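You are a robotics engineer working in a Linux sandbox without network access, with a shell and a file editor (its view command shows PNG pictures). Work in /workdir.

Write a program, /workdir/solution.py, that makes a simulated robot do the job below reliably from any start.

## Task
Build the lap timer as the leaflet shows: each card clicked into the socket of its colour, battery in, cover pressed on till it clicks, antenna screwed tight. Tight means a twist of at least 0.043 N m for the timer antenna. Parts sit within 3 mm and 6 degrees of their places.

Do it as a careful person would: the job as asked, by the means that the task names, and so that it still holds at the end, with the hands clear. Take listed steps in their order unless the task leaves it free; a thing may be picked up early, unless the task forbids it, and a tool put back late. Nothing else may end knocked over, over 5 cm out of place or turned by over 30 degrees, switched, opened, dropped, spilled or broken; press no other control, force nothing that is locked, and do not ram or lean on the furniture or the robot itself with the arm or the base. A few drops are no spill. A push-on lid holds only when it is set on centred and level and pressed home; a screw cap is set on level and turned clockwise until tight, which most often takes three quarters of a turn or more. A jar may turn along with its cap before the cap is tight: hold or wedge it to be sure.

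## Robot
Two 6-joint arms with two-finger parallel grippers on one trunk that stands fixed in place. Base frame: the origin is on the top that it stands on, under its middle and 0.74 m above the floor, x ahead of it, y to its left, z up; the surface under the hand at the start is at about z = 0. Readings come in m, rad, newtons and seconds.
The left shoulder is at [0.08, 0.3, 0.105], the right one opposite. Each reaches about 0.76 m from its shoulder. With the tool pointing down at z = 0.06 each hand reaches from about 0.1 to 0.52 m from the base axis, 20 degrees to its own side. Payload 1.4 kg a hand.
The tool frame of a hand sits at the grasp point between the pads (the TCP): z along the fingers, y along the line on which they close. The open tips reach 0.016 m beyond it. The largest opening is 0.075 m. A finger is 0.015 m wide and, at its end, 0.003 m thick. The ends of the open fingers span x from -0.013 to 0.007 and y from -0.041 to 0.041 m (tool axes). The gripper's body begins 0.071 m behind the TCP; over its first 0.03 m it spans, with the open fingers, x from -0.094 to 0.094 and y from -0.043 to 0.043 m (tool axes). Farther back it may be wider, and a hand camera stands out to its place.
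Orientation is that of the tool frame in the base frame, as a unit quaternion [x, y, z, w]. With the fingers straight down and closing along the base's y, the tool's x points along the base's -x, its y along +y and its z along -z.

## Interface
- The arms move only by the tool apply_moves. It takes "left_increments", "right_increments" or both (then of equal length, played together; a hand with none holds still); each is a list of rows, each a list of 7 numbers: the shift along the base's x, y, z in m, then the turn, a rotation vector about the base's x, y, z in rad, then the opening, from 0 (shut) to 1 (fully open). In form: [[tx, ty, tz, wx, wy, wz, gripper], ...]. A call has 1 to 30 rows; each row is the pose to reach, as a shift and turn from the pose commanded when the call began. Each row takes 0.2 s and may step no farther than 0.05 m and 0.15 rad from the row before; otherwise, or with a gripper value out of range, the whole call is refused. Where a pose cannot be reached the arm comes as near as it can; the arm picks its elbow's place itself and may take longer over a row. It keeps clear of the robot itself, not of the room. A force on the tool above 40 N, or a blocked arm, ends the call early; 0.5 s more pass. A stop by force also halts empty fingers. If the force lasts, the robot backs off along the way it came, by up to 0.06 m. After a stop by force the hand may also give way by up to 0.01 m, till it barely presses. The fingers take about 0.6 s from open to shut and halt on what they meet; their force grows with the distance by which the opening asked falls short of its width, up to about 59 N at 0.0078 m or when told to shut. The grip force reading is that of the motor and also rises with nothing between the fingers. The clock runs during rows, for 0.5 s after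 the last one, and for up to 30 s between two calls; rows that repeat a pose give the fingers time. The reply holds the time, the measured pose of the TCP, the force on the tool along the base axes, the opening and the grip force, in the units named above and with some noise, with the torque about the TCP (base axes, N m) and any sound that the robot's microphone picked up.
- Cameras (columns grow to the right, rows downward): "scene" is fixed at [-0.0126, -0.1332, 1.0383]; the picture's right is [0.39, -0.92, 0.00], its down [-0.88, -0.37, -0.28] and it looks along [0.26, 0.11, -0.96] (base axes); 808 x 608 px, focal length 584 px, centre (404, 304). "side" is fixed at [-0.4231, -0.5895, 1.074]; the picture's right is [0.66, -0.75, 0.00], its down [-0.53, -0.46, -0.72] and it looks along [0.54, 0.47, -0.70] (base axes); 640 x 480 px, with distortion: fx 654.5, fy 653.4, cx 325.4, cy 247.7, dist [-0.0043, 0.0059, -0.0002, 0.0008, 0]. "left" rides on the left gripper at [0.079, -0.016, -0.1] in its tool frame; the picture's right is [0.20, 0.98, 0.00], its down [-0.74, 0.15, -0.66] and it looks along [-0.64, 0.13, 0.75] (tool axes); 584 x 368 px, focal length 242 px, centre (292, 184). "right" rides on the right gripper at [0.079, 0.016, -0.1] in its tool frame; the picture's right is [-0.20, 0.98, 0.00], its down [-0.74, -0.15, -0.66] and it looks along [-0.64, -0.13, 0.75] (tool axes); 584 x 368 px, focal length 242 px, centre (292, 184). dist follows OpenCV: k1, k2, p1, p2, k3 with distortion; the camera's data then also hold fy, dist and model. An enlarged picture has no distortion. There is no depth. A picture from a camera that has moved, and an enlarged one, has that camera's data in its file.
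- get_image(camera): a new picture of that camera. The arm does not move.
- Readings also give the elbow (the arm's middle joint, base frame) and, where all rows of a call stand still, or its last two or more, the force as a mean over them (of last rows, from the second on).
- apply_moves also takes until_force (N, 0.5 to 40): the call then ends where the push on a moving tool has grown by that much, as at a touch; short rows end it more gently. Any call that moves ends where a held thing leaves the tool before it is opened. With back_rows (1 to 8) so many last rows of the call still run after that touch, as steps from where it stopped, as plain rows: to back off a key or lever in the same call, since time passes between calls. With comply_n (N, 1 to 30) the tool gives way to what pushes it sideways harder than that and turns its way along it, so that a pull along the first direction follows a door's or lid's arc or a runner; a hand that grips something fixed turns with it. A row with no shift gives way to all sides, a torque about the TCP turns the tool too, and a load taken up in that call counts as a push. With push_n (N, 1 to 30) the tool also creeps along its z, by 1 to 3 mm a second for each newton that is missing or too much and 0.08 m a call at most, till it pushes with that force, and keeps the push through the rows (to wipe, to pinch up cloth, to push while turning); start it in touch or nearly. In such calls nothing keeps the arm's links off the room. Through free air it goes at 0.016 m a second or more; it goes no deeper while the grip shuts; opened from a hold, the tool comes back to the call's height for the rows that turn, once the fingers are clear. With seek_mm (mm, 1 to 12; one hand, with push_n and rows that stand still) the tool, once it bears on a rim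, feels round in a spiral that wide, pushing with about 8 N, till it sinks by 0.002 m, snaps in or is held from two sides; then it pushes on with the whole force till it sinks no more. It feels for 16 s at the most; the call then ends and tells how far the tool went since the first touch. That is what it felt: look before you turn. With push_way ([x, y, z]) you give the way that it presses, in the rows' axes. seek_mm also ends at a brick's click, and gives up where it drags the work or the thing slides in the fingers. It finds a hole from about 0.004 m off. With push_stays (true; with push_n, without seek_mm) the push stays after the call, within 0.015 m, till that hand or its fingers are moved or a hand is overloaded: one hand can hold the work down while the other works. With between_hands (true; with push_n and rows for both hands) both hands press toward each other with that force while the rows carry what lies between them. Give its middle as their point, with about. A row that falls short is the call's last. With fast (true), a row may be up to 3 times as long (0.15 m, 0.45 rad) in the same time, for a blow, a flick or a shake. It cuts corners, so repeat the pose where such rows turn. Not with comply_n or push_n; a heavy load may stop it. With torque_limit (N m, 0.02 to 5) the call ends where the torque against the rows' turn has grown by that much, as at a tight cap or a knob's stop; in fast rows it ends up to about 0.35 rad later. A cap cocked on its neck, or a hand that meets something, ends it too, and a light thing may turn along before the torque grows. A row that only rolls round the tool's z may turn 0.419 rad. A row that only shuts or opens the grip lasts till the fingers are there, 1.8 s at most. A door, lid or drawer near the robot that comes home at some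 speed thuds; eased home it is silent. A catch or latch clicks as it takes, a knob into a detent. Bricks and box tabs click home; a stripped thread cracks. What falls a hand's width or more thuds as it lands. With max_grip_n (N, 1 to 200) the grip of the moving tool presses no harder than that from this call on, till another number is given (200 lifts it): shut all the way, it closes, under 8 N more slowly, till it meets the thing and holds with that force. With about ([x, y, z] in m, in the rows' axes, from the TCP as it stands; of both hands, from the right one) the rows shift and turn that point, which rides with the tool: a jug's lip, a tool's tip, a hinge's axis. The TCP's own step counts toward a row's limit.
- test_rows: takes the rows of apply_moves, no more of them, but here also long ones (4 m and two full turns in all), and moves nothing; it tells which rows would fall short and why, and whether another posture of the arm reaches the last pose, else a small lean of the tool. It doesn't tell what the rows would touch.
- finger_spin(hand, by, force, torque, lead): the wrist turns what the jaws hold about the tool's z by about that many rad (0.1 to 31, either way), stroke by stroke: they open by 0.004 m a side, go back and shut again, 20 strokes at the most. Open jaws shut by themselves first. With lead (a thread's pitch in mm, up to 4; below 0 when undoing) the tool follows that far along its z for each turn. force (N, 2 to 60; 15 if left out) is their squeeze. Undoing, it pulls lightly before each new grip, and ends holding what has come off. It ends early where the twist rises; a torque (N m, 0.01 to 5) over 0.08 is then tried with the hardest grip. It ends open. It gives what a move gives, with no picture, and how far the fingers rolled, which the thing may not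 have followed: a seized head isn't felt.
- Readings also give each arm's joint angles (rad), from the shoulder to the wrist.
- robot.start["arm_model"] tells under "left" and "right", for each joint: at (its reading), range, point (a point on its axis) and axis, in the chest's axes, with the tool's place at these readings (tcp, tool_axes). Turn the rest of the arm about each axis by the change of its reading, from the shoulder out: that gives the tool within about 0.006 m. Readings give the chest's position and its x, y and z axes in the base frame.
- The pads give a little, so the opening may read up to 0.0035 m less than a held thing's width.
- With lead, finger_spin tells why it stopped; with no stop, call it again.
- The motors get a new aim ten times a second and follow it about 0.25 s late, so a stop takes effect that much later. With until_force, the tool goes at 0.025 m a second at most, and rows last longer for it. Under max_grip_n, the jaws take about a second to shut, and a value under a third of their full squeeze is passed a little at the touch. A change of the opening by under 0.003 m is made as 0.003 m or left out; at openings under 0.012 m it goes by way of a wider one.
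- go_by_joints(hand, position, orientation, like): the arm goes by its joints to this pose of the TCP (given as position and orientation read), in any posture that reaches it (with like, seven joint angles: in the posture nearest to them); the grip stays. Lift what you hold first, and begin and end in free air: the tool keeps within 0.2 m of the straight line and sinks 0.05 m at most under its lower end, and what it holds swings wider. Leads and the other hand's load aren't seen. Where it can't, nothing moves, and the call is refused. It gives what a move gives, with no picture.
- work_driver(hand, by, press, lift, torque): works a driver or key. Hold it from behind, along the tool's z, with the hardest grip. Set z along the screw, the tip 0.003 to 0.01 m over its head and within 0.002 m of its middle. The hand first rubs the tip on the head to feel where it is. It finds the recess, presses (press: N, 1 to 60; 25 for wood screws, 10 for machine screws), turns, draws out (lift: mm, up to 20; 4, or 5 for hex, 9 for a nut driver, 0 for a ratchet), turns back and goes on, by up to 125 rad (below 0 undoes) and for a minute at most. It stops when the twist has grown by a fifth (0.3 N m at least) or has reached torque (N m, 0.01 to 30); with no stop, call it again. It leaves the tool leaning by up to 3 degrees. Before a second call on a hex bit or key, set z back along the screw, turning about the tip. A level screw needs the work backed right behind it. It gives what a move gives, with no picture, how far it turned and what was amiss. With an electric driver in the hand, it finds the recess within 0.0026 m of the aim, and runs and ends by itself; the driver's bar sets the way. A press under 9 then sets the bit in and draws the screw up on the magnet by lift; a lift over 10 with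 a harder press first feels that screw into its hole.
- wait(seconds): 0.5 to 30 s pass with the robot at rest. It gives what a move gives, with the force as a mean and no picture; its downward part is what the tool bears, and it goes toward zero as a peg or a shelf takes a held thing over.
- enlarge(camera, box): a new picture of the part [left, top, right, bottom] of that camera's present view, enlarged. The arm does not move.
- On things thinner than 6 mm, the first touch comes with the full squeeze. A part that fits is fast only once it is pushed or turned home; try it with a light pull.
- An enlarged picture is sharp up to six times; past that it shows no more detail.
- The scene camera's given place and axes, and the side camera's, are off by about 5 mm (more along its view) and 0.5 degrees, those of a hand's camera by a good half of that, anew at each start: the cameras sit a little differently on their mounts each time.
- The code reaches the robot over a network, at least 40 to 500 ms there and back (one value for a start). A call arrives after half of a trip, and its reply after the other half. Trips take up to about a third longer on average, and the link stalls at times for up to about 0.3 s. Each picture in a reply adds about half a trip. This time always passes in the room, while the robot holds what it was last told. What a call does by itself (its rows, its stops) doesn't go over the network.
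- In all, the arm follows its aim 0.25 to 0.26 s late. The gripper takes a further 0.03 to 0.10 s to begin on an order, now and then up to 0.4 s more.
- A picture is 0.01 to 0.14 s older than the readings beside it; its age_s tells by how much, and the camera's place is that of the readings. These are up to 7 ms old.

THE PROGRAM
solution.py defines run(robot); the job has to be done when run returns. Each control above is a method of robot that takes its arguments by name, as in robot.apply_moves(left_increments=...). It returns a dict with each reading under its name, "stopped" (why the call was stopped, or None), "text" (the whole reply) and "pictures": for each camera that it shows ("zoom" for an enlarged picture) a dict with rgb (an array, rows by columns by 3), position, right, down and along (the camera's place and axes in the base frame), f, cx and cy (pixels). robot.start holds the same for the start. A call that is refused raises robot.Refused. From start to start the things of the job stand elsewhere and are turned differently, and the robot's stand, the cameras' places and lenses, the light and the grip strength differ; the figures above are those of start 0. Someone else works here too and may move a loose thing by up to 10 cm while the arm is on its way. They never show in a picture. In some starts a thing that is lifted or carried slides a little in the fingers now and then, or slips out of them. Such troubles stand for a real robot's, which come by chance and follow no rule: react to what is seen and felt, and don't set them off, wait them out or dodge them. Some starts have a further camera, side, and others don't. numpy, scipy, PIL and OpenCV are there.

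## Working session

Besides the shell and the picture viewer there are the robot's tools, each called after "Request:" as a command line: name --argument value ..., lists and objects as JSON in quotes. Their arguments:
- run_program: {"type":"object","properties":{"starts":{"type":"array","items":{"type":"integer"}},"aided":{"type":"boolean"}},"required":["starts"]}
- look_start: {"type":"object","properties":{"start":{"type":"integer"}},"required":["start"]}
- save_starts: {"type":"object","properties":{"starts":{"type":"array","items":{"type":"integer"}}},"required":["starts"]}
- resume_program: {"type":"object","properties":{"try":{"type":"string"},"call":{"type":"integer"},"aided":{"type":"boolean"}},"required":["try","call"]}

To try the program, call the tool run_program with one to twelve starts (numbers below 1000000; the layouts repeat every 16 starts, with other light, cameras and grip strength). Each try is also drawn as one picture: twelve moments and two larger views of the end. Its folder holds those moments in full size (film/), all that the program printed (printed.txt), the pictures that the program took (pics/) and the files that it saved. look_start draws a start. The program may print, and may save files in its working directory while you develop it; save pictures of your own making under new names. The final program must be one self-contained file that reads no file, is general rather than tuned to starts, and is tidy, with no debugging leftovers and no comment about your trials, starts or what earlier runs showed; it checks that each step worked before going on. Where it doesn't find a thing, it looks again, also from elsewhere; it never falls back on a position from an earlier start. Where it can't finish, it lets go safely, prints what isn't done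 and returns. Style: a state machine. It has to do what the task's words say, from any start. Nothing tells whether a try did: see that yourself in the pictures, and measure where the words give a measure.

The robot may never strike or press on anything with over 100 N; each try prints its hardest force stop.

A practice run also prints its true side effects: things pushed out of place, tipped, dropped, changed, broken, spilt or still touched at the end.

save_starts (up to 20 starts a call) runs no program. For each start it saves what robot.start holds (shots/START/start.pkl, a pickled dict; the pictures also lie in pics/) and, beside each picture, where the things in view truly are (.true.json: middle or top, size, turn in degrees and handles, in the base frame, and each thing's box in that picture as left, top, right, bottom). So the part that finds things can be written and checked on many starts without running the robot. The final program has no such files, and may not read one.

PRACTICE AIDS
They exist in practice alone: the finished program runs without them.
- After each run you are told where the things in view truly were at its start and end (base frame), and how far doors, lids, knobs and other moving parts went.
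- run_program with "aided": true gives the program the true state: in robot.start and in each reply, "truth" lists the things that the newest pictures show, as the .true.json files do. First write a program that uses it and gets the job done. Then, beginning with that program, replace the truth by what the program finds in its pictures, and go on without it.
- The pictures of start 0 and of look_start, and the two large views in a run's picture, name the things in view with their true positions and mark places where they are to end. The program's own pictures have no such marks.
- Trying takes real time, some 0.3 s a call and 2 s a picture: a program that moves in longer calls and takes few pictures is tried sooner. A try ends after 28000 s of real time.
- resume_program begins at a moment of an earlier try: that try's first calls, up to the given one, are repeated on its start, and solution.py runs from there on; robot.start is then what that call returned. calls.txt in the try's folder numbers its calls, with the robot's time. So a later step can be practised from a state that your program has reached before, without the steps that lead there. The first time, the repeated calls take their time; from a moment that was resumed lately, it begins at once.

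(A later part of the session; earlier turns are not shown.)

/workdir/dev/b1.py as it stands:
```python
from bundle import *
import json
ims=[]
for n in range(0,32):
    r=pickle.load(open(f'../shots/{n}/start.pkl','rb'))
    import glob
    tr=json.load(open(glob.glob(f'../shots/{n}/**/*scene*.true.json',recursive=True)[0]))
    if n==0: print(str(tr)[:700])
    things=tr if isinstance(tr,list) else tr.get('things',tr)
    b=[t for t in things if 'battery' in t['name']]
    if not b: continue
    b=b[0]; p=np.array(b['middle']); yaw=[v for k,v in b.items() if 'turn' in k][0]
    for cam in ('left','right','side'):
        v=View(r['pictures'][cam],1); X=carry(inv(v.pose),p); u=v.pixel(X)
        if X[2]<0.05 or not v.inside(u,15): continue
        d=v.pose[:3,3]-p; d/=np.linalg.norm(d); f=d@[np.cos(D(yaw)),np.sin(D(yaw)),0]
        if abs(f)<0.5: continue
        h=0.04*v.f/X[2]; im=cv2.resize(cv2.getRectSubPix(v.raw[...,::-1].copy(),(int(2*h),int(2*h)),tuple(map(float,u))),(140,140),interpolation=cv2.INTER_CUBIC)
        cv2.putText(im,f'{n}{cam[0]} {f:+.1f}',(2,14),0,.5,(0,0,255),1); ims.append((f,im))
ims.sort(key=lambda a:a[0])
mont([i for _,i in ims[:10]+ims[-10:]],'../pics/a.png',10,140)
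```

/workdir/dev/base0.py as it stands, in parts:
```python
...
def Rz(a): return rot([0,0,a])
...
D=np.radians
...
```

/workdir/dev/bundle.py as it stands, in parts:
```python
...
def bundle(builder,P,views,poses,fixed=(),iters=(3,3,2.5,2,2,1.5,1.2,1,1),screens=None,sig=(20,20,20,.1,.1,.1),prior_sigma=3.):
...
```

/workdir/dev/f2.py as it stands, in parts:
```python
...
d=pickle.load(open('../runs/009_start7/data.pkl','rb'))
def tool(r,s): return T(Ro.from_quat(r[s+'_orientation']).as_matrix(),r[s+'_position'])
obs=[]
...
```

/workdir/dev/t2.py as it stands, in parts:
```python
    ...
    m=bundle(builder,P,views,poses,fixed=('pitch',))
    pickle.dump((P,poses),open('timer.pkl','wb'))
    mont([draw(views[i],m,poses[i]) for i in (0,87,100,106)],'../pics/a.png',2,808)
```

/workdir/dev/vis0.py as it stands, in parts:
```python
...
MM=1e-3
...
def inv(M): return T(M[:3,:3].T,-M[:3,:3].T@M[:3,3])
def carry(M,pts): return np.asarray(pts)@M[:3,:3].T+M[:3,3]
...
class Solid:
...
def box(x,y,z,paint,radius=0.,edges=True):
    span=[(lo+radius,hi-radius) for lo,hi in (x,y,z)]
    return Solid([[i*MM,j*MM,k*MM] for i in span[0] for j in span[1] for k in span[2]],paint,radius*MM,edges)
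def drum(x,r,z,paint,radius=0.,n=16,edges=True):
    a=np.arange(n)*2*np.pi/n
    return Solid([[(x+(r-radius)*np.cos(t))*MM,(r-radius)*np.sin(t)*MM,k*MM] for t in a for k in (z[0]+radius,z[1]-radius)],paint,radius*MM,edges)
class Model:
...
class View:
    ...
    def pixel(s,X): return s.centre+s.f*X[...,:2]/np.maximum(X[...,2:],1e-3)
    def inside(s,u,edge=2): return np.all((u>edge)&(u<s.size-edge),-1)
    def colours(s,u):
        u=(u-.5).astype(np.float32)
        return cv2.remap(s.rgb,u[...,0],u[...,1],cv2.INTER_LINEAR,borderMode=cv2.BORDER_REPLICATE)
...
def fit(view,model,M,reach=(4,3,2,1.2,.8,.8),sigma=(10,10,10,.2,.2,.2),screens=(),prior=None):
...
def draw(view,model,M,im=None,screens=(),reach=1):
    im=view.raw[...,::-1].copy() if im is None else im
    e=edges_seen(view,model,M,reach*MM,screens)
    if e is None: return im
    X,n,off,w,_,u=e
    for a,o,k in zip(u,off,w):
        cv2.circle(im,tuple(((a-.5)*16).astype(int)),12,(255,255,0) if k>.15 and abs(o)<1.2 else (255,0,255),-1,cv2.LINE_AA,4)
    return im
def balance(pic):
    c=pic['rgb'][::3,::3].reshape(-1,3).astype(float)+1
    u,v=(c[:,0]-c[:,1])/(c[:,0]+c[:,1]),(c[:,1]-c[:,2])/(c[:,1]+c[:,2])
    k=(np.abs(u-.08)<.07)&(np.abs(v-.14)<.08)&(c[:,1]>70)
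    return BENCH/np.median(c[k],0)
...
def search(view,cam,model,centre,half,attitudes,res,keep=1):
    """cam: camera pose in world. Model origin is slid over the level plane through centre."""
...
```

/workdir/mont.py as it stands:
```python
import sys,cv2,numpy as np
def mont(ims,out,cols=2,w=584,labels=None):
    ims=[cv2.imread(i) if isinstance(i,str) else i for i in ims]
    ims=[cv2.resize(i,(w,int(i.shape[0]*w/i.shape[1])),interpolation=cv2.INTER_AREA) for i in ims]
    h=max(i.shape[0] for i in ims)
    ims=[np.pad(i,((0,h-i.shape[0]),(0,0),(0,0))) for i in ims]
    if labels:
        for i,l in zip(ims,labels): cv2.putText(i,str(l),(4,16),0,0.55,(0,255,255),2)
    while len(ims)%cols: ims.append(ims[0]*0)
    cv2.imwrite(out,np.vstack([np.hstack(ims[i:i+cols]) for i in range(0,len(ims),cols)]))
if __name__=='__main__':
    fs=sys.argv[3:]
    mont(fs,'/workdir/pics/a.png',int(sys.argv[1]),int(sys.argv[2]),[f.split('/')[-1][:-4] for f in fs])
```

View /workdir/pics/a.png

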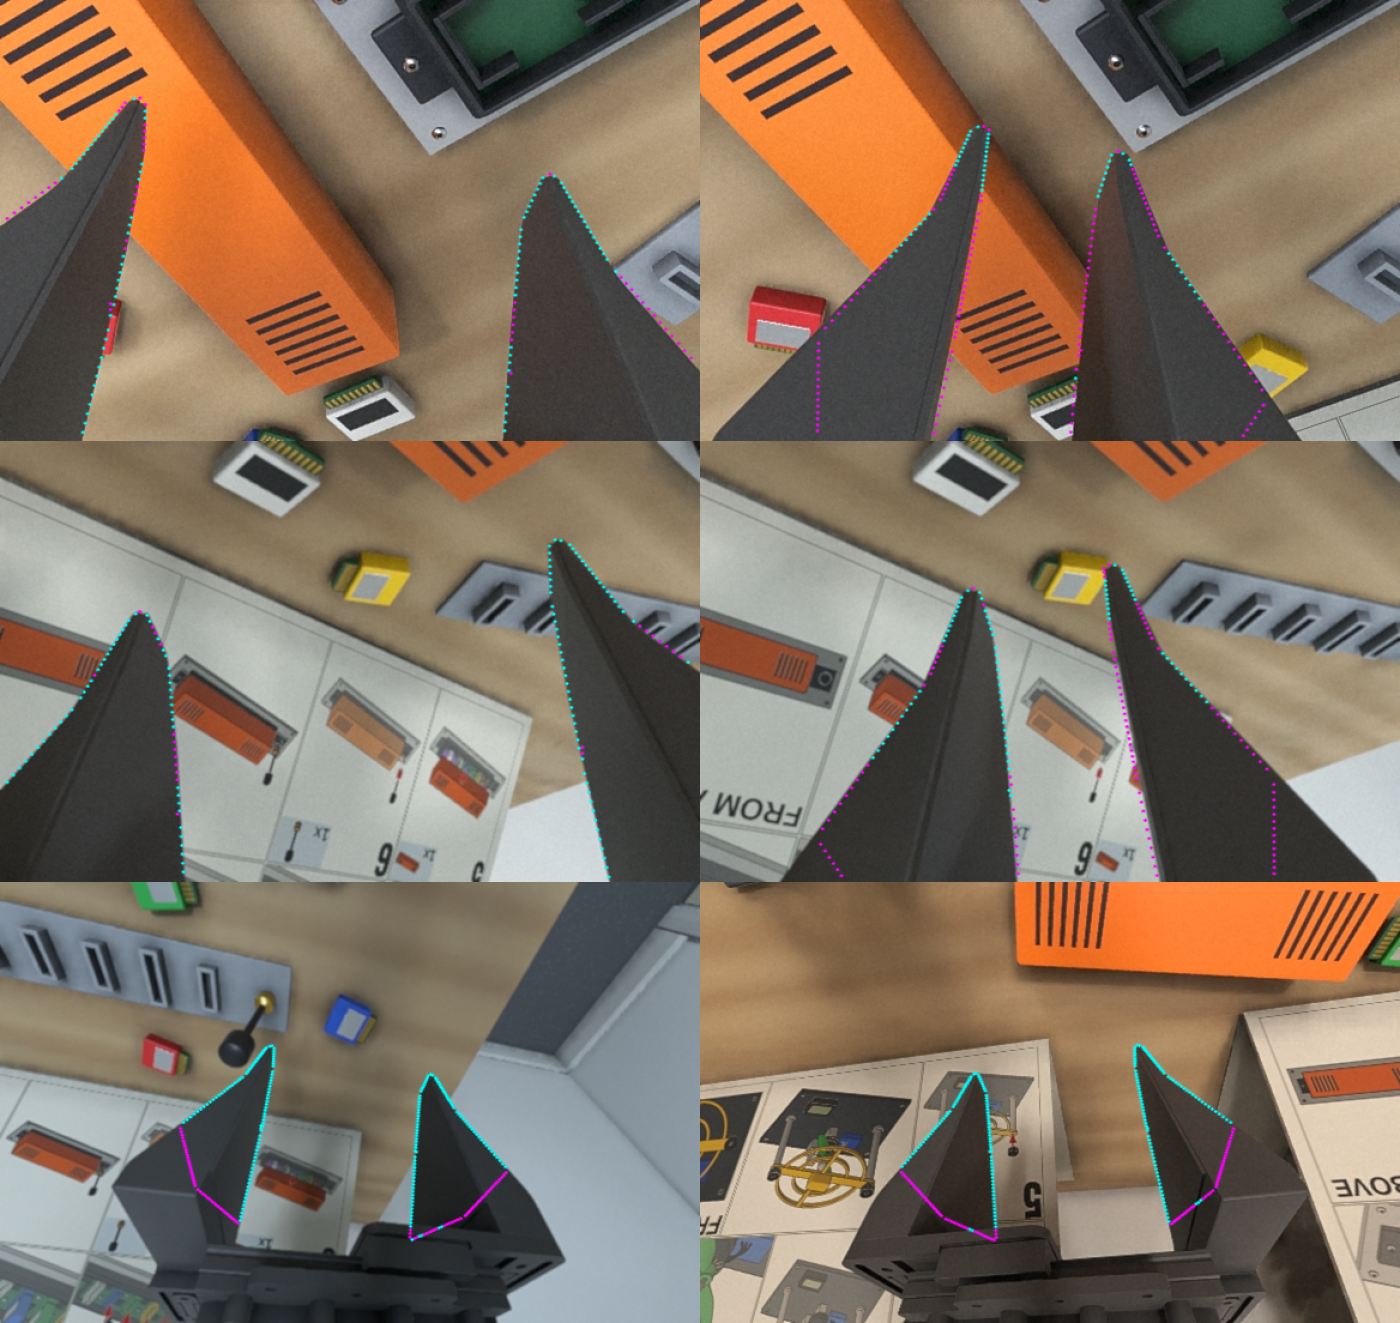

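```bash
cd /workdir/dev; sed -i "s/b\['middle'\]/b['centre']/; s/yaw=\[v for k,v in b.items() if 'turn' in k\]\[0\]/yaw=b['yaw']/; /print(str(tr)/d" b1.py; python3 b1.py
cat > truth.py <<'E'
import json,glob,pickle
def truth(n):
    out={}
    for f in sorted(glob.glob(f'/workdir/shots/{n}/**/*.true.json',recursive=True)):
        for t in json.load(open(f))['things']: out.setdefault(t['name']+('2' if t['name']=='black thumb nut' and t['name'] in out and out[t['name']]['centre']!=t['centre'] else ''),t)
    return out
def start(n): return pickle.load(open(f'/workdir/shots/{n}/start.pkl','rb'))
E
python3 -c "
from truth import *
for n in range(16):
    for k,t in truth(n).items():
        if ('card' in k and 'holder' not in k and t['tilt']!=90): print(n,k[:6],t['centre'],t['yaw'],t['tilt'],t['foot_top_z'])
for k,t in truth(0).items(): print(k,t['centre'],t['size'],t['yaw'],t['foot_top_z'])
"
```

```text
1 white  [0.247, 0.063, 0.009] 0.0 87 [0.0, 0.019]
2 yellow [0.24, 0.145, 0.01] 0.0 89 [0.0, 0.02]
2 blue r [0.255, 0.203, 0.008] -22.0 77 [-0.002, 0.017]
5 blue r [0.269, 0.13, 0.008] -174.0 88 [0.0, 0.016]
7 green  [0.191, 0.308, 0.008] 169.0 75 [-0.002, 0.018]
9 white  [0.178, 0.004, 0.01] -90.0 100 [0.0, 0.021]
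10 white  [0.275, 0.163, 0.008] 172.0 89 [0.0, 0.016]
timer battery [0.121, -0.086, 0.011] [0.046, 0.024, 0.022] -23.0 [0.0, 0.022]
red receiver card [0.483, 0.148, 0.006] [0.011, 0.03, 0.034] 73.0 [0.0, 0.011]
yellow receiver card [0.321, -0.065, 0.006] [0.011, 0.03, 0.034] -164.0 [0.0, 0.011]
green receiver card [0.352, 0.17, 0.006] [0.011, 0.03, 0.034] -78.0 [0.0, 0.011]
blue receiver card [0.416, 0.297, 0.006] [0.011, 0.03, 0.034] -104.0 [0.0, 0.011]
white controller card [0.258, -0.033, 0.006] [0.011, 0.037, 0.034] -81.0 [0.0, 0.011]
timer cover [0.426, -0.189, 0.019] [0.198, 0.054, 0.037] 151.0 [0.0, 0.037]
timer antenna [0.412, 0.232, 0.045] [0.017, 0.016, 0.082] -90.0 [0.004, 0.086]
black thumb nut [0.325, -0.306, 0.11] [0.021, 0.02, 0.012] -90.0 [0.104, 0.116]
propeller guard [0.325, -0.388, 0.111] [0.182, 0.137, 0.022] -90.0 [0.1, 0.122]
spinner nut [0.325, -0.388, 0.086] [0.016, 0.016, 0.021] -90.0 [0.076, 0.097]
broken red propeller [0.334, -0.382, 0.071] [0.104, 0.015, 0.009] -145.0 [0.066, 0.075]
black thumb nut2 [0.325, -0.47, 0.11] [0.021, 0.02, 0.012] -90.0 [0.104, 0.116]
card holder [0.412, 0.136, 0.007] [0.224, 0.052, 0.013] -90.0 [0.0, 0.013]
lap timer leaflet [0.628, 0.122, 0.133] [0.42, 0.193, 0.265] -91.0 [0.0, 0.265]
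thrust rig leaflet [0.624, -0.52, 0.133] [0.42, 0.193, 0.265] -90.0 [0.0, 0.265]
```

View /workdir/pics/a.png

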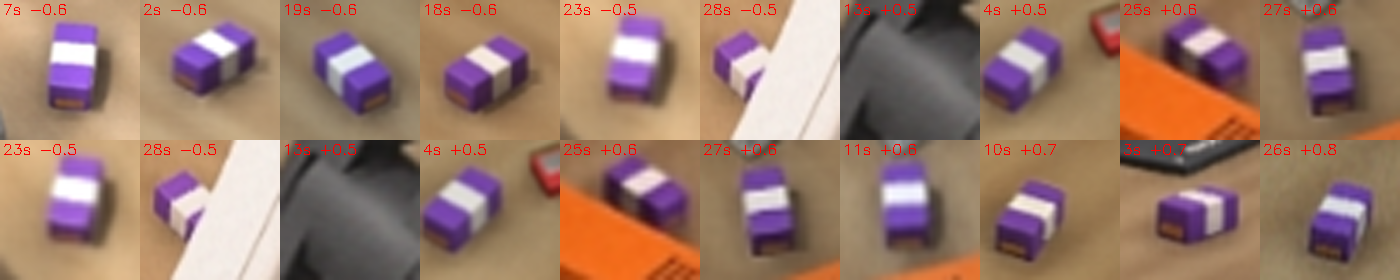

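```bash
cd /workdir/dev; cat > o1.py <<'E'
from bundle import *
from truth import *
ims=[]
for n in (7,2,9,14):
    r=start(n); v=View(r['pictures']['scene'],1); tr=truth(n); res=0.002
    ys,xs=np.meshgrid(0.6-np.arange(600)*res,0.7-np.arange(400)*res)
    P=np.stack([xs,ys,0*xs],-1)
    im=np.clip(v.colours(v.pixel(carry(inv(v.pose),P))),0,255).astype(np.uint8)[...,::-1].copy()
    def px(p): return (int((0.6-p[1])/res),int((0.7-p[0])/res))
    for k,t in tr.items():
        if 'guard' in k or 'leaflet' in k:
            a=D(t['yaw']); c=[np.array(t['centre'][:2])+Rz(a)[:2,:2]@[i*t['size'][0]/2,j*t['size'][1]/2] for i,j in ((1,1),(1,-1),(-1,-1),(-1,1))]
            cv2.polylines(im,[np.array([px(p) for p in c])],True,(255,0,0),1)
    ims.append(im)
mont(ims,'../pics/a.png',2,720)
for n in range(16):
    t=truth(n); print(n,[(t[k]['centre'][:2],t[k]['yaw']) for k in t if 'leaflet' in k or 'guard' in k])
E
python3 o1.py
```

```text
0 [([0.325, -0.388], -90.0), ([0.628, 0.122], -91.0), ([0.624, -0.52], -90.0)]
1 [([0.225, -0.388], -90.0), ([0.524, -0.52], -90.0), ([0.524, 0.05], -90.0)]
2 [([0.225, -0.288], -90.0), ([0.524, -0.42], -90.0), ([0.521, 0.157], -90.0)]
3 [([0.275, -0.238], -90.0), ([0.574, -0.37], -90.0), ([0.574, 0.2], -90.0)]
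4 [([0.325, -0.388], -90.0), ([0.579, 0.101], -85.0), ([0.624, -0.52], -90.0)]
5 [([0.225, -0.388], -90.0), ([0.524, -0.52], -90.0), ([0.524, 0.05], -90.0)]
6 [([0.325, -0.388], -90.0), ([0.624, -0.52], -90.0), ([0.628, 0.048], -89.0)]
7 [([0.275, -0.238], -90.0), ([0.574, -0.37], -90.0), ([0.572, 0.158], -93.0)]
8 [([0.275, -0.338], -90.0), ([0.574, -0.47], -90.0), ([0.574, 0.1], -90.0)]
9 [([0.225, -0.388], -90.0), ([0.524, -0.52], -90.0), ([0.53, 0.057], -90.0)]
10 [([0.225, -0.388], -90.0), ([0.524, -0.52], -90.0), ([0.532, 0.053], -91.0)]
11 [([0.225, -0.388], -90.0), ([0.524, -0.52], -90.0), ([0.524, 0.05], -90.0)]
12 [([0.325, -0.388], -90.0), ([0.595, 0.101], -87.0), ([0.624, -0.52], -90.0)]
13 [([0.325, -0.388], -90.0), ([0.622, 0.118], -86.0), ([0.624, -0.52], -90.0)]
14 [([0.325, -0.288], -90.0), ([0.624, -0.42], -90.0), ([0.634, 0.15], -91.0)]
15 [([0.275, -0.238], -90.0), ([0.574, -0.37], -90.0), ([0.584, 0.167], -90.0)]
```

View /workdir/pics/a.png

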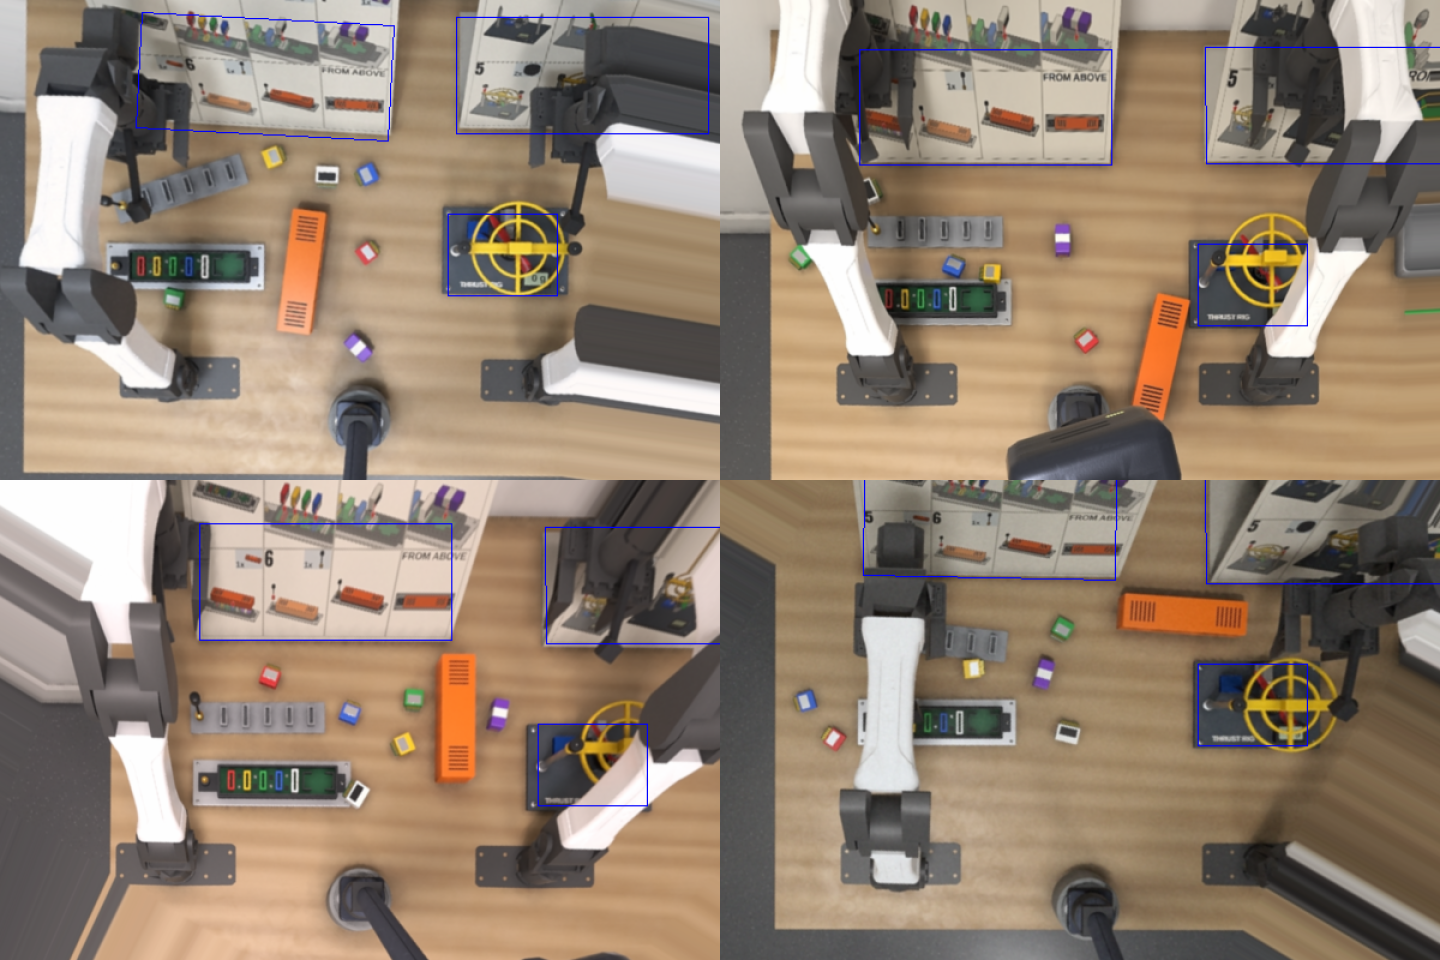

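```bash
cd /workdir/dev; cat > a1.py <<'E'
from bundle import *
d=pickle.load(open('../runs/009_start7/data.pkl','rb')); d6=pickle.load(open('../runs/006_start7/data.pkl','rb'))
print([ (i,e['tag']) for i,e in enumerate(d[:6])])
mont([d[i]['pic']['rgb'][...,::-1] for i in (1,3,5)]+[d6[8]['pic']['rgb'][...,::-1],d6[9]['pic']['rgb'][...,::-1],d[26]['pic']['rgb'][...,::-1]],'../pics/a.png',3,500)
E
python3 a1.py
```

```text
[(0, 'side'), (1, 'side'), (2, 'side'), (3, 'side'), (4, 'side'), (5, 'side')]
```

View /workdir/pics/a.png

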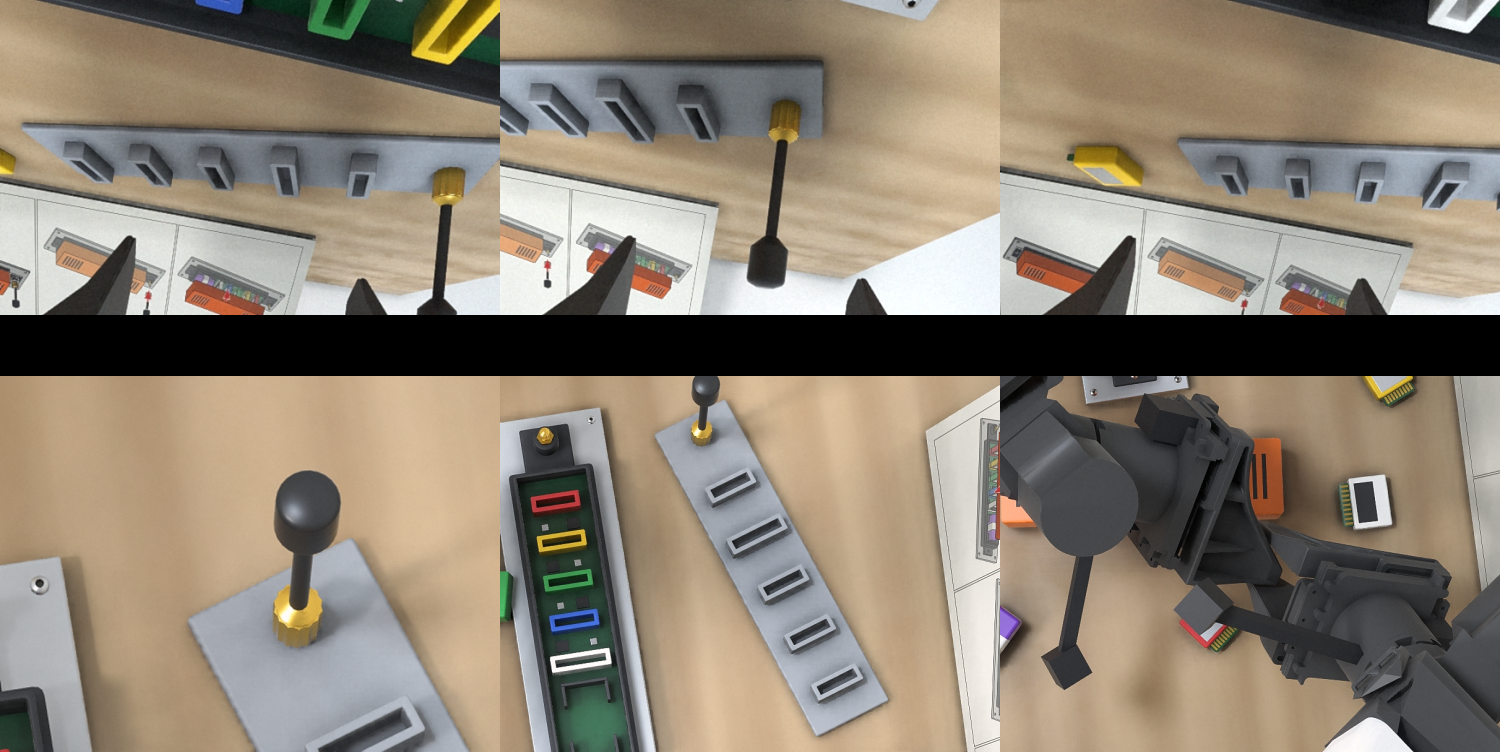

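```bash
cd /workdir/dev; cat > a2.py <<'E'
from bundle import *
d=pickle.load(open('../runs/009_start7/data.pkl','rb')); d6=pickle.load(open('../runs/006_start7/data.pkl','rb'))
gs=balance(d6[3]['pic']); gh=balance(d[7]['pic'])
def cone(x,r0,r1,z,paint,n=16):
    a=np.arange(n)*2*np.pi/n
    return Solid([[(x+r*np.cos(t))*MM,r*np.sin(t)*MM,k*MM] for t in a for r,k in ((r0,z[0]),(r1,z[1]))],paint)
P=dict(hl=112,hw=26,ax=-96,nr=7,nz=18,sr=3,c0=60,c1=66,cr=8,top=86,rr=3)
def builder(P):
    p=type('P',(),P)
    return Model([box((-p.hl,p.hl),(-p.hw,p.hw),(0,4),'grey',.5),drum(p.ax,p.nr,(4,p.nz),'gold',.5),drum(p.ax,p.sr,(p.nz,p.c0),'black'),cone(p.ax,p.sr,p.cr,(p.c0,p.c1),'black'),drum(p.ax,p.cr,(p.c1-p.rr,p.top),'black',p.rr)])
views={1:View(d[1]['pic'],gh),3:View(d[3]['pic'],gh),2:View(d[2]['pic'],gh),8:View(d6[8]['pic'],gs),9:View(d6[9]['pic'],gs)}; poses={}; m=builder(P)
for i,v in views.items():
    s,W=search(v,v.pose,m,np.array([0.374,0.301,0.]),(0.03,0.03),[Rz(D(a)) for a in (-76,-74,-72,-70,-68)],1.5*MM)[0]
    poses[i],q,n=fit(v,m,inv(v.pose)@W,reach=(8,8,6,4,3,2,1.5,1.5),sigma=(20,20,20,.05,.05,.05)); print(i,s,q,n)
m=bundle(builder,P,views,poses,fixed=('top',))
ims=[draw(views[i],m,poses[i]) for i in (3,8)]
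P=dict(l=13.5,w=15,r=1.2,l0=-3.5,l1=10.5,lw=11)
def builder(P):
    p=type('P',(),P)
    return Model([box((-p.l,p.l),(-p.w,p.w),(-5.5,5.5),'red',p.r),box((p.l0,p.l1),(-p.lw,p.lw),(5.3,5.7),'grey')])
views={0:View(d6[5]['pic'],gs),1:View(d[12]['pic'],gh)}; poses={}; m=builder(P)
for i,v in views.items():
    s,W=search(v,v.pose,m,np.array([0.271,-0.011,0.0055]),(0.03,0.03),[Rz(D(a)) for a in range(0,360,10)],1*MM)[0]
    poses[i],q,n=fit(v,m,inv(v.pose)@W,sigma=(20,20,3,.02,.02,.2)); print(i,s,q,n)
m=bundle(builder,P,views,poses,sig=(20,20,.3,.002,.002,.2))
ims+=[draw(views[i],m,poses[i]) for i in (0,1)]
mont(ims,'../pics/a.png',2,600)
E
python3 a2.py
```

```text
1 0.49945390224456787 0.6470588235294118 121
3 0.42708292603492737 0.6033519553072626 108
2 0.4862155318260193 0.8248847926267281 179
8 0.1382821798324585 0.5234899328859061 78
9 0.5040205717086792 0.6699029126213593 138
quality 0.906 {'hl': (112.59, 0.42), 'hw': (25.55, 0.1), 'ax': (-96.88, 0.4), 'nr': (6.73, 0.05), 'nz': (17.12, 0.2), 'sr': (2.56, 0.02), 'c0': (63.92, 0.32), 'c1': (70.0, 0.18), 'cr': (8.38, 0.04), 'rr': (2.48, 0.29)}
0 0.8920153379440308 1.0 124
1 0.8310503959655762 0.9516129032258065 118
quality 0.98 {'l': (13.54, 0.03), 'w': (14.97, 0.03), 'r': (1.31, 0.14), 'l0': (-3.45, 0.05), 'l1': (10.37, 0.05), 'lw': (10.96, 0.04)}
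```

View /workdir/pics/a.png

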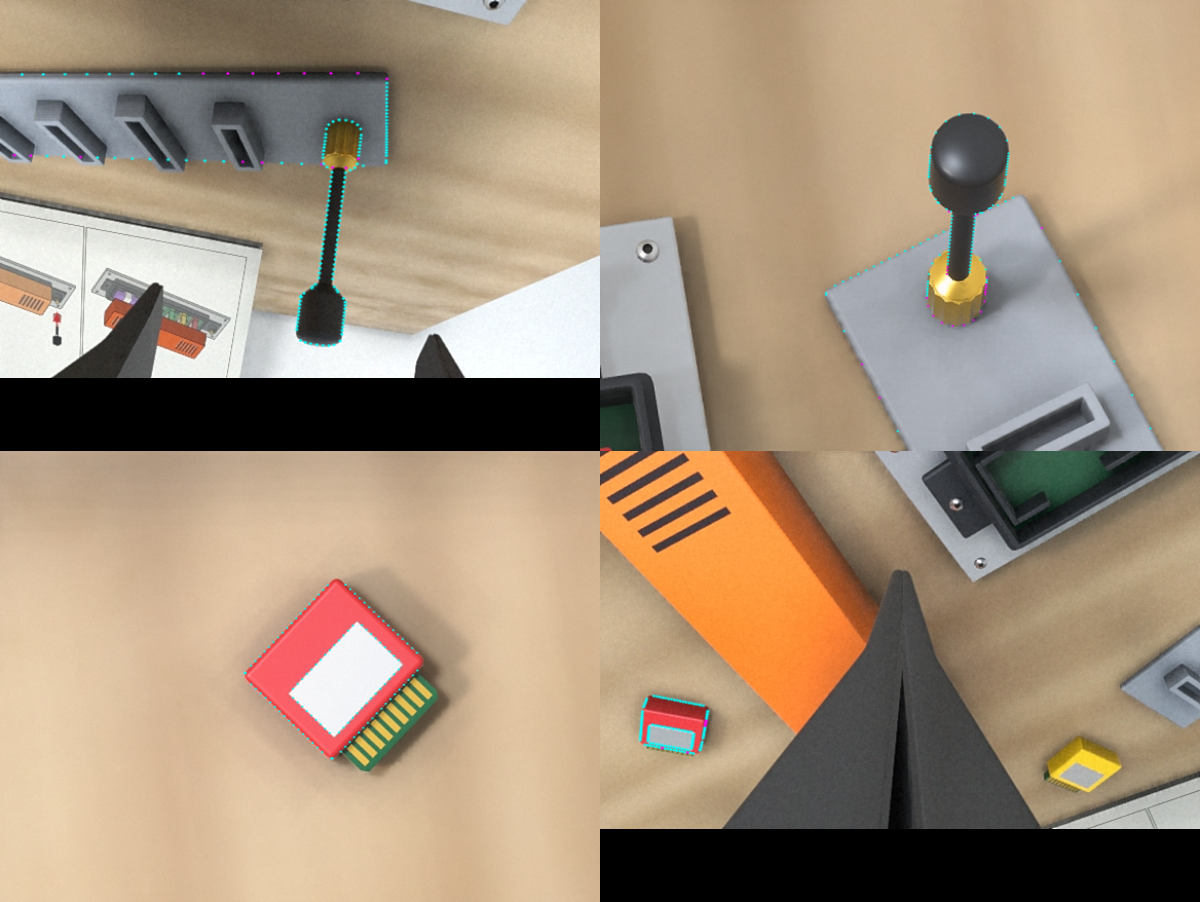

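```bash
mkdir -p /workdir/src; cd /workdir/src; cat > p1_geometry.py <<'E'
"""Builds the lap timer: five cards, battery, cover and antenna.

Things are found by matching their shapes to the pictures. The cards lie flat, so the right hand picks
each one up by its edges and gives it to the left hand, which fits every part. A part that the proper
hand cannot take where it lies is first laid down elsewhere. Job, at the end, is the state machine.

Poses are 4 x 4 matrices in metres; shapes are written in millimetres.
"""
import itertools
from collections import Counter, namedtuple

import cv2
import numpy as np
from scipy.optimize import least_squares
from scipy.spatial import ConvexHull
from scipy.spatial.transform import Rotation

# ---------------------------------------------------------------------------------------- geometry

MM = 1e-3
DEG = np.pi / 180
X, Y, Z = range(3)


def frame(axes=np.eye(3), origin=(0, 0, 0)):
    pose = np.eye(4)
    pose[:3, :3], pose[:3, 3] = axes, origin
    return pose


def shift(x=0., y=0., z=0.):
    """A translation given in millimetres."""
    return frame(origin=(x * MM, y * MM, z * MM))


def turn(axis, angle):
    """A rotation about X, Y or Z, or a stack of them for an array of angles."""
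    i, j = (axis + 1) % 3, (axis + 2) % 3
    pose = np.tile(np.eye(4), np.shape(angle) + (1, 1))
    pose[..., i, i] = pose[..., j, j] = np.cos(angle)
    pose[..., j, i], pose[..., i, j] = np.sin(angle), -np.sin(angle)
    return pose


def inv(pose):
    return frame(pose[:3, :3].T, -pose[:3, :3].T @ pose[:3, 3])


def carry(pose, points):
    return np.asarray(points) @ np.swapaxes(pose[..., :3, :3], -1, -2) + (
        pose[:3, 3] if pose.ndim == 2 else pose[:, None, :3, 3])


def twist(six):
    """The pose for a shift and a rotation vector."""
    return frame(Rotation.from_rotvec(six[3:]).as_matrix(), six[:3])


def untwist(pose):
    return np.r_[pose[:3, 3], Rotation.from_matrix(pose[:3, :3]).as_rotvec()]


def apart(a, b):
    """Distance and angle between two poses."""
    six = untwist(inv(a) @ b)
    return np.linalg.norm(six[:3]), np.linalg.norm(six[3:])


def blend(a, b, share):
    return a @ twist(share * untwist(inv(a) @ b))


def levelled(pose, height):
    """The pose stood exactly on whichever of its axes is nearest to upright, at the given height."""
    up = pose[:3, np.abs(pose[Z, :3]).argmax()]
    up = up * np.sign(up[Z])
    axis = np.cross(up, (0, 0, 1))
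    lean = Rotation.from_rotvec(axis / np.sinc(np.arccos(min(up[Z], 1)) / np.pi)).as_matrix()
    return frame(lean @ pose[:3, :3], (*pose[:2, 3], height))


def ramp(value, low, high):
    return np.clip((value - low) / (high - low), 0, 1)


E
cat > p2_vision.py <<'E'
# ------------------------------------------------------------------------------------------ vision

BENCH = np.array([170., 140., 105.])  # every camera is balanced so that the wood has this colour
HUES = {  # paint: hue in degrees, tolerance, least saturation
    'red': (-3, 22, .2), 'orange': (45, 24, .22), 'yellow': (80, 17, .27), 'gold': (75, 22, .27),
    'green': (145, 30, .15), 'board': (150, 45, .08), 'blue': (-128, 30, .15), 'purple': (-58, 30, .15)}
NEUTRALS = {  # paint: brightness relative to the wood where it begins and is sure, most saturation
    'black': (.8, .55, .16), 'white': (.6, .95, .135), 'grey': (.4, .6, .105)}

Fit = namedtuple('Fit', 'pose quality support')


def tints(rgb):
    r, g, b = np.moveaxis(rgb + 8, -1, 0)
    return (r - g) / (r + g), (g - b) / (g + b)


def likeness(rgb, paint):
    """How well balanced colours match a paint, from 0 to 1."""
    u, v = tints(rgb)
    saturation = np.hypot(u, v)
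    if paint in NEUTRALS:
        begins, sure, most = NEUTRALS[paint]
        return ramp(rgb.mean(-1) / BENCH.mean(), begins, sure) * ramp(saturation, most + .03, most - .03)
    hue, tolerance, least = HUES[paint]
    off = np.abs((np.arctan2(v, u) / DEG - hue + 180) % 360 - 180)
    return ramp(off, tolerance + 8, tolerance - 4) * ramp(saturation, least - .04, least + .06)


def white_balance(pictures):
    """Channel gains for one camera, from the wood in its pictures."""
    rgb = np.vstack([picture['rgb'][::3, ::3].reshape(-1, 3) for picture in pictures]).astype(float)
    u, v = tints(rgb)
    wood = (np.abs(u - .08) < .07) & (np.abs(v - .14) < .07) & (rgb[:, 1] > 60)
    return BENCH / np.median(rgb[wood], 0) if wood.sum() > 500 else np.ones(3)


class Solid:
    """A convex piece of one paint: the hull of its corners, rounded outward by a radius."""

    def __init__(self, corners, paint, radius=0., outlined=True):
        self.corners, self.paint, self.radius = np.array(corners, float) * MM, paint, radius * MM
        hull = ConvexHull(self.corners)
        _, first, face = np.unique(hull.equations.round(5), axis=0, return_index=True, return_inverse=True)
        face = face.ravel()
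        self.planes = hull.equations[first]
        self.edges = [(*self.corners[np.delete(triangle, k)], self.planes[face[i], :3], self.planes[face[j], :3])
                      for i, (triangle, near) in enumerate(zip(hull.simplices, hull.neighbors))
                      for k, j in enumerate(near) if outlined and j > i and face[i] != face[j]]


def box(x, y, z, paint, radius=0., outlined=True):
    spans = [(min(span) + radius, max(span) - radius) for span in (x, y, z)]
    return Solid(list(itertools.product(*spans)), paint, radius, outlined)


def lathe(profile, paint, radius=0., x=0., sides=16, outlined=True):
    """A round piece about an upright axis, from (radius, height) pairs."""
    angles = np.arange(sides) * 2 * np.pi / sides
    return Solid([(x + r * np.cos(a), r * np.sin(a), z) for r, z in profile for a in angles], paint, radius, outlined)


class Shape:
    """What a thing looks like. The paint of its first solid is the one that is searched for."""

    def __init__(self, solids):
        self.solids = solids
        self.paints = np.array([solid.paint for solid in solids] + [''])
        self.corners = np.vstack([solid.corners for solid in solids])
        rows = []
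        for k, solid in enumerate(solids):
            for a, b, left, right in solid.edges:
                length = np.linalg.norm(b - a)
                count = min(int(length / (1.2 * MM)), 24)
                rows += [(*(a + (b - a) * (i + 1) / (count + 1)), *((b - a) / length), *left, *right, solid.radius, k)
                         for i in range(count)]
        rows = np.reshape(rows, (-1, 14))
        self.points, self.along, self.left, self.right = np.split(rows[:, :12], 4, axis=1)
        self.radius, self.owner = rows[:, 12:13], rows[:, 13].astype(int)

    def cast(self, eye, points, grow=0.):
        """For rays from the eye through points: the solid hit first (or -1) and where (1 is at the point)."""
        rays = points - eye
        first, which = np.full(len(points), np.inf), np.full(len(points), -1)
        for k, solid in enumerate(self.solids):
            slope = rays @ solid.planes[:, :3].T
            gap = .75 * solid.radius + grow - solid.planes[:, 3] - solid.planes[:, :3] @ eye
            cut = gap / np.where(np.abs(slope) < 1e-12, 1e-12, slope)
            enter, leave = np.where(slope < 0, cut, -np.inf).max(1), np.where(slope >= 0, cut, np.inf).min(1)
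            hit = (enter < leave) & (enter > 0) & (enter < first)
            first[hit], which[hit] = enter[hit], k
        return which, first

    def outline(self, eye):
        """Points at which one paint ends as seen from the eye: place, tangent, normal and the two paints."""
        rays = self.points - eye
        i = np.nonzero(np.sum(rays * self.left, 1) * np.sum(rays * self.right, 1) < 0)[0]
        out = np.cross(self.along[i], rays[i])
        out *= (np.sign(np.sum(out * (self.left[i] + self.right[i]), 1)) / np.linalg.norm(out, axis=1))[:, None]
        points = self.points[i] + out * self.radius[i]
        inner = self.cast(eye, points - out * (.5 * MM + .25 * self.radius[i]))[0]
        outer = self.cast(eye, points + out * .6 * MM)[0]
        shown = (inner == self.owner[i]) & (self.paints[inner] != self.paints[outer])
        return [a[shown] for a in (points, self.along[i], out, self.paints[inner], self.paints[outer])]


class View:
    """A picture with its camera's pose. Screens (shape, pose in the camera, margin) hide parts of it."""

    def __init__(self, picture, gains, pose, screens=()):
        self.rgb = cv2.GaussianBlur((picture['rgb'] * gains).astype(np.float32), (0, 0), .8)
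        self.focal = np.array([picture['f'], picture.get('fy') or picture['f']])
        self.centre = np.array([picture['cx'], picture['cy']])
        self.size = np.array(self.rgb.shape[1::-1])
        self.pose, self.screens = pose, list(screens)

    def pixel(self, seen):
        """Where points in the camera's frame lie in the picture."""
        return self.centre + self.focal * seen[..., :2] / np.maximum(seen[..., 2:], MM)

    def shows(self, pixels, border=2):
        return np.all((pixels > border) & (pixels < self.size - border), -1)

    def colours(self, pixels):
        pixels = np.clip(pixels - .5, -10, 10000).astype(np.float32)
        return cv2.remap(self.rgb, pixels[..., 0], pixels[..., 1], cv2.INTER_LINEAR, borderMode=cv2.BORDER_REPLICATE)


def camera_pose(picture):
    axes = np.array([picture['right'], picture['down'], picture['along']]).T
    return frame(Rotation.from_matrix(axes).as_matrix(), picture['position'])


def measure_edges(view, shape, pose, reach, others):
    """Looks across the expected outline for the real one. Gives, for each point, how it moves with the
    pose (pixels per twist), how far off it is (pixels), how clear it is, and the pixels per metre."""
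    placed = inv(view.pose) @ pose
    points, along, out, inner, outer = shape.outline(inv(placed)[:3, 3])
    seen = carry(placed, points)
    keep = view.shows(view.pixel(seen), 4) & (seen[:, Z] > 20 * MM)
    for screen, place, margin in view.screens + [(s, inv(view.pose) @ p, .5 * MM) for s, p in others]:
        keep &= screen.cast(inv(place)[:3, 3], carry(inv(place), seen), margin)[1] > 1
    if keep.sum() < 6:
        return None
    points, along, out, inner, outer, seen = (a[keep] for a in (points, along, out, inner, outer, seen))
    pixels = view.pixel(seen)
    tangent = view.pixel(carry(placed, points + .1 * MM * along)) - pixels
    tangent /= np.linalg.norm(tangent, axis=1, keepdims=True) + 1e-12
    normal = tangent @ [[0, 1], [-1, 0]]
    normal *= np.sign(np.sum(normal * (view.pixel(carry(placed, points + .1 * MM * out)) - pixels), 1))[:, None]

    scale = view.focal[0] / np.median(seen[:, Z])
    far = int(np.clip(reach * scale, 3, 60))
    steps = np.arange(-far - 3, far + 4)
    lines = pixels[:, None] + normal[:, None] * steps[:, None]
    rgb = np.mean([view.colours(lines + k * tangent[:, None]) for k in (-1.5, 0, 1.5)], 0)
    contrast = np.linalg.norm(rgb[:, 3:-1] - rgb[:, 1:-3], axis=-1)
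    before, after = (rgb[:, :-6] + rgb[:, 1:-5]) / 2, (rgb[:, 6:] + rgb[:, 5:-1]) / 2
    here = contrast[:, 1:-1]
    clear = np.minimum(here / (12 + .12 * before.mean(-1)), 1) * view.shows(lines[:, 3:-3])
    clear *= (here >= contrast[:, :-2]) & (here > contrast[:, 2:])
    for paint in set(inner):
        k = inner == paint
        clear[k] *= likeness(before[k], paint) * (1 - .85 * likeness(after[k], paint))
    for paint in set(outer) - {''}:
        k = outer == paint
        clear[k] *= .4 + .6 * likeness(after[k], paint)
    i, j = np.arange(len(points)), np.argmax(clear * np.exp(-.5 * (steps[3:-3] / far) ** 2) * (1 + here / 200), 1)
    a, b, c = (contrast[i, j + k] for k in range(3))
    off = steps[3:-3][j] + np.clip(.5 * (a - c) / np.minimum(a - 2 * b + c, -1e-6), -.5, .5)

    pull = np.c_[normal, -np.sum(normal * seen[:, :2], 1) / seen[:, Z]] * view.focal[0] / seen[:, 2:] @ placed[:3, :3]
    return np.c_[pull, np.cross(points, pull)], off, clear[i, j], np.full(len(off), scale)


def fit(views, shape, guess, freedom, reaches=(4, 3, 2, 1.2, .8, .8), others=()):
    """Moves a shape until its outline matches the views. Freedom is the doubt about the guess along and
    about its own axes (mm, degrees), reaches how far each round looks (mm), others what may hide it."""
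    pose, stiffness = guess, (np.array(freedom) * np.repeat([MM, DEG], 3)) ** -2.
    for reach in reaches:
        found = [measure_edges(view, shape, pose, reach * MM, others) for view in views]
        if not any(found):
            return Fit(guess, 0., 0)
        slope, off, clear, scale = (np.concatenate(a) for a in zip(*filter(None, found)))
        drift, step = untwist(inv(guess) @ pose), np.zeros(6)
        for width in np.geomspace(max(.7 * reach, .2), .2, 6):
            noise = np.maximum(.7, width * MM * scale)
            weight = clear / (1 + ((off - slope @ step) / noise) ** 2) ** 2 / (2 * noise) ** 2
            step = np.linalg.solve(slope.T @ (slope * weight[:, None]) + np.diag(stiffness),
                                   slope.T @ (weight * off) - stiffness * drift)
        pose = pose @ twist(step)
    good = (clear > .15) & (np.abs(off - slope @ step) < np.maximum(1.2, .35 * MM * scale))
    return Fit(pose, good.mean(), int(good.sum()))


def grid(half, cell):
    xs, ys = np.meshgrid(*(np.arange(-round(h / cell), round(h / cell) + 1) * cell for h in half))
    return np.stack([xs, ys, 0 * xs], -1)


def match_tile(view, shape, centre, half, attitudes, cell):
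    """Slides the shape over a level patch. Gives for each place its best score, attitude and position."""
    main, eye = shape.paints[0], view.pose[:3, 3]
    corners = np.vstack([carry(attitude, shape.corners) for attitude in attitudes]) + centre
    shadow = eye + (corners - eye) * ((centre[Z] - eye[Z]) / np.minimum(corners[:, Z:] - eye[Z], -20 * MM))
    rim = max(4 * MM, 2 * cell)
    stencil = grid(np.minimum(np.abs(shadow - centre)[:, :2].max(0) + 2 * rim, .5), cell)
    area = grid(half + stencil[-1, -1, :2], cell) + centre
    seen = carry(inv(view.pose), area)
    rgb, shown = view.colours(view.pixel(seen)), view.shows(view.pixel(seen)) & (seen[..., Z] > 20 * MM)
    maps = {paint: (likeness(rgb, paint) * shown).astype(np.float32) for paint in set(shape.paints[:-1])}
    if maps[main].sum() < 10:
        return None

    def share(paint, mask):
        return cv2.matchTemplate(maps[paint], (mask / max(mask.sum(), 1)).astype(np.float32), cv2.TM_CCORR)

    scores, brush = [], np.ones((2 * round(rim / cell) + 1,) * 2, np.uint8)
    for attitude in attitudes:
        back = attitude[:3, :3]
        paints = shape.paints[shape.cast((eye - centre) @ back, stencil.reshape(-1, 3) @ back)[0]].reshape(stencil.shape[:2])
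        around = (cv2.dilate((paints != '').astype(np.uint8), brush) > 0) & (paints != main)
        score = np.maximum(share(main, paints == main) - share(main, around), 0)
        for paint in set(paints.ravel()) - {'', main}:
            score *= .4 + .6 * share(paint, paints == paint)
        scores.append(score)
    rows, columns = np.array(stencil.shape[:2]) // 2
    return np.max(scores, 0).ravel(), np.argmax(scores, 0).ravel(), area[rows:-rows, columns:-columns].reshape(-1, 3)


def search(view, shape, region, height, attitudes, cell, keep=1, spacing=15 * MM):
    """The best (score, pose) pairs for a shape whose origin lies at a height within a region (low, high)."""
    low, high = np.array(region, float)
    depth = max(np.abs(carry(attitude, shape.corners)[:, Z]).max() for attitude in attitudes)
    counts = np.ceil((high - low) / max(2.5 * cell * (view.pose[Z, 3] - height) / depth, .08)).astype(int)
    half = (high - low) / counts / 2
    centres = [np.r_[low + half * (2 * np.array(k) + 1), height] for k in np.ndindex(*counts)]
    tiles = list(filter(None, (match_tile(view, shape, centre, half, attitudes, cell) for centre in centres)))
    if not tiles:
        return []
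    scores, chosen, places = (np.concatenate(a) for a in zip(*tiles))
    found = []
    while len(found) < keep and scores.max() > .08:
        best = scores.argmax()
        found.append((scores[best], frame(attitudes[chosen[best]][:3, :3], places[best])))
        scores[np.linalg.norm(places - places[best], axis=1) < spacing] = 0
    return found


E
cd ../dev; cat > t3.py <<'E'
from t2 import *
P,poses=pickle.load(open('timer.pkl','rb'))
print({k:round(float(v),2) for k,v in P.items()})
d=pickle.load(open('../runs/006_start7/data.pkl','rb'))
ims=[]
for i in poses:
    if not 10<i<100: continue
    v=View(d[i]['pic'],1); X=carry(poses[i],np.array([-0.1095,0,0.02])); u=v.pixel(X)
    if v.inside(u,40) and v.f/X[2]>2500:
        h=0.02*v.f/X[2]; im=cv2.resize(cv2.getRectSubPix(v.raw[...,::-1].copy(),(int(2*h),int(2*h)),tuple(map(float,u))),(280,280),interpolation=cv2.INTER_CUBIC); cv2.putText(im,str(i),(2,14),0,.5,(0,0,255),1); ims.append(im)
print(len(ims)); mont(ims[:10],'../pics/a.png',5,280)
E
python3 t3.py
```

```text
{'pl': 130.42, 'pw': 37.76, 'pz': 1.51, 't0': -89.57, 't1': 107.77, 'tw': 26.9, 'tz': 14.07, 'e0': -121.72, 'e1': 121.85, 'ew': 15.83, 'ez': 4.8, 'l0': -84.84, 'l1': 103.06, 'lw': 22.09, 'lz': 18.14, 'bz': 8.46, 's0': -66.8, 'pitch': 26.0, 'sx': 5.08, 'sw': 15.12, 'sz': 18.12, 'b0': 52.21, 'b1': 99.06, 'bw': 12.61, 'bh': 17.21, 'px': -109.48, 'pr': 8.2, 'ph': 15.43, 'cz': 9.57}
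0Traceback (most recent call last):
  File "/workdir/dev/t3.py", line 11, in <module>
    print(len(ims)); mont(ims[:10],'../pics/a.png',5,280)
                     ~~~~^^^^^^^^^^^^^^^^^^^^^^^^^^^^^^^^
  File "/workdir/mont.py", line 5, in mont
    h=max(i.shape[0] for i in ims)
ValueError: max() iterable argument is empty
```

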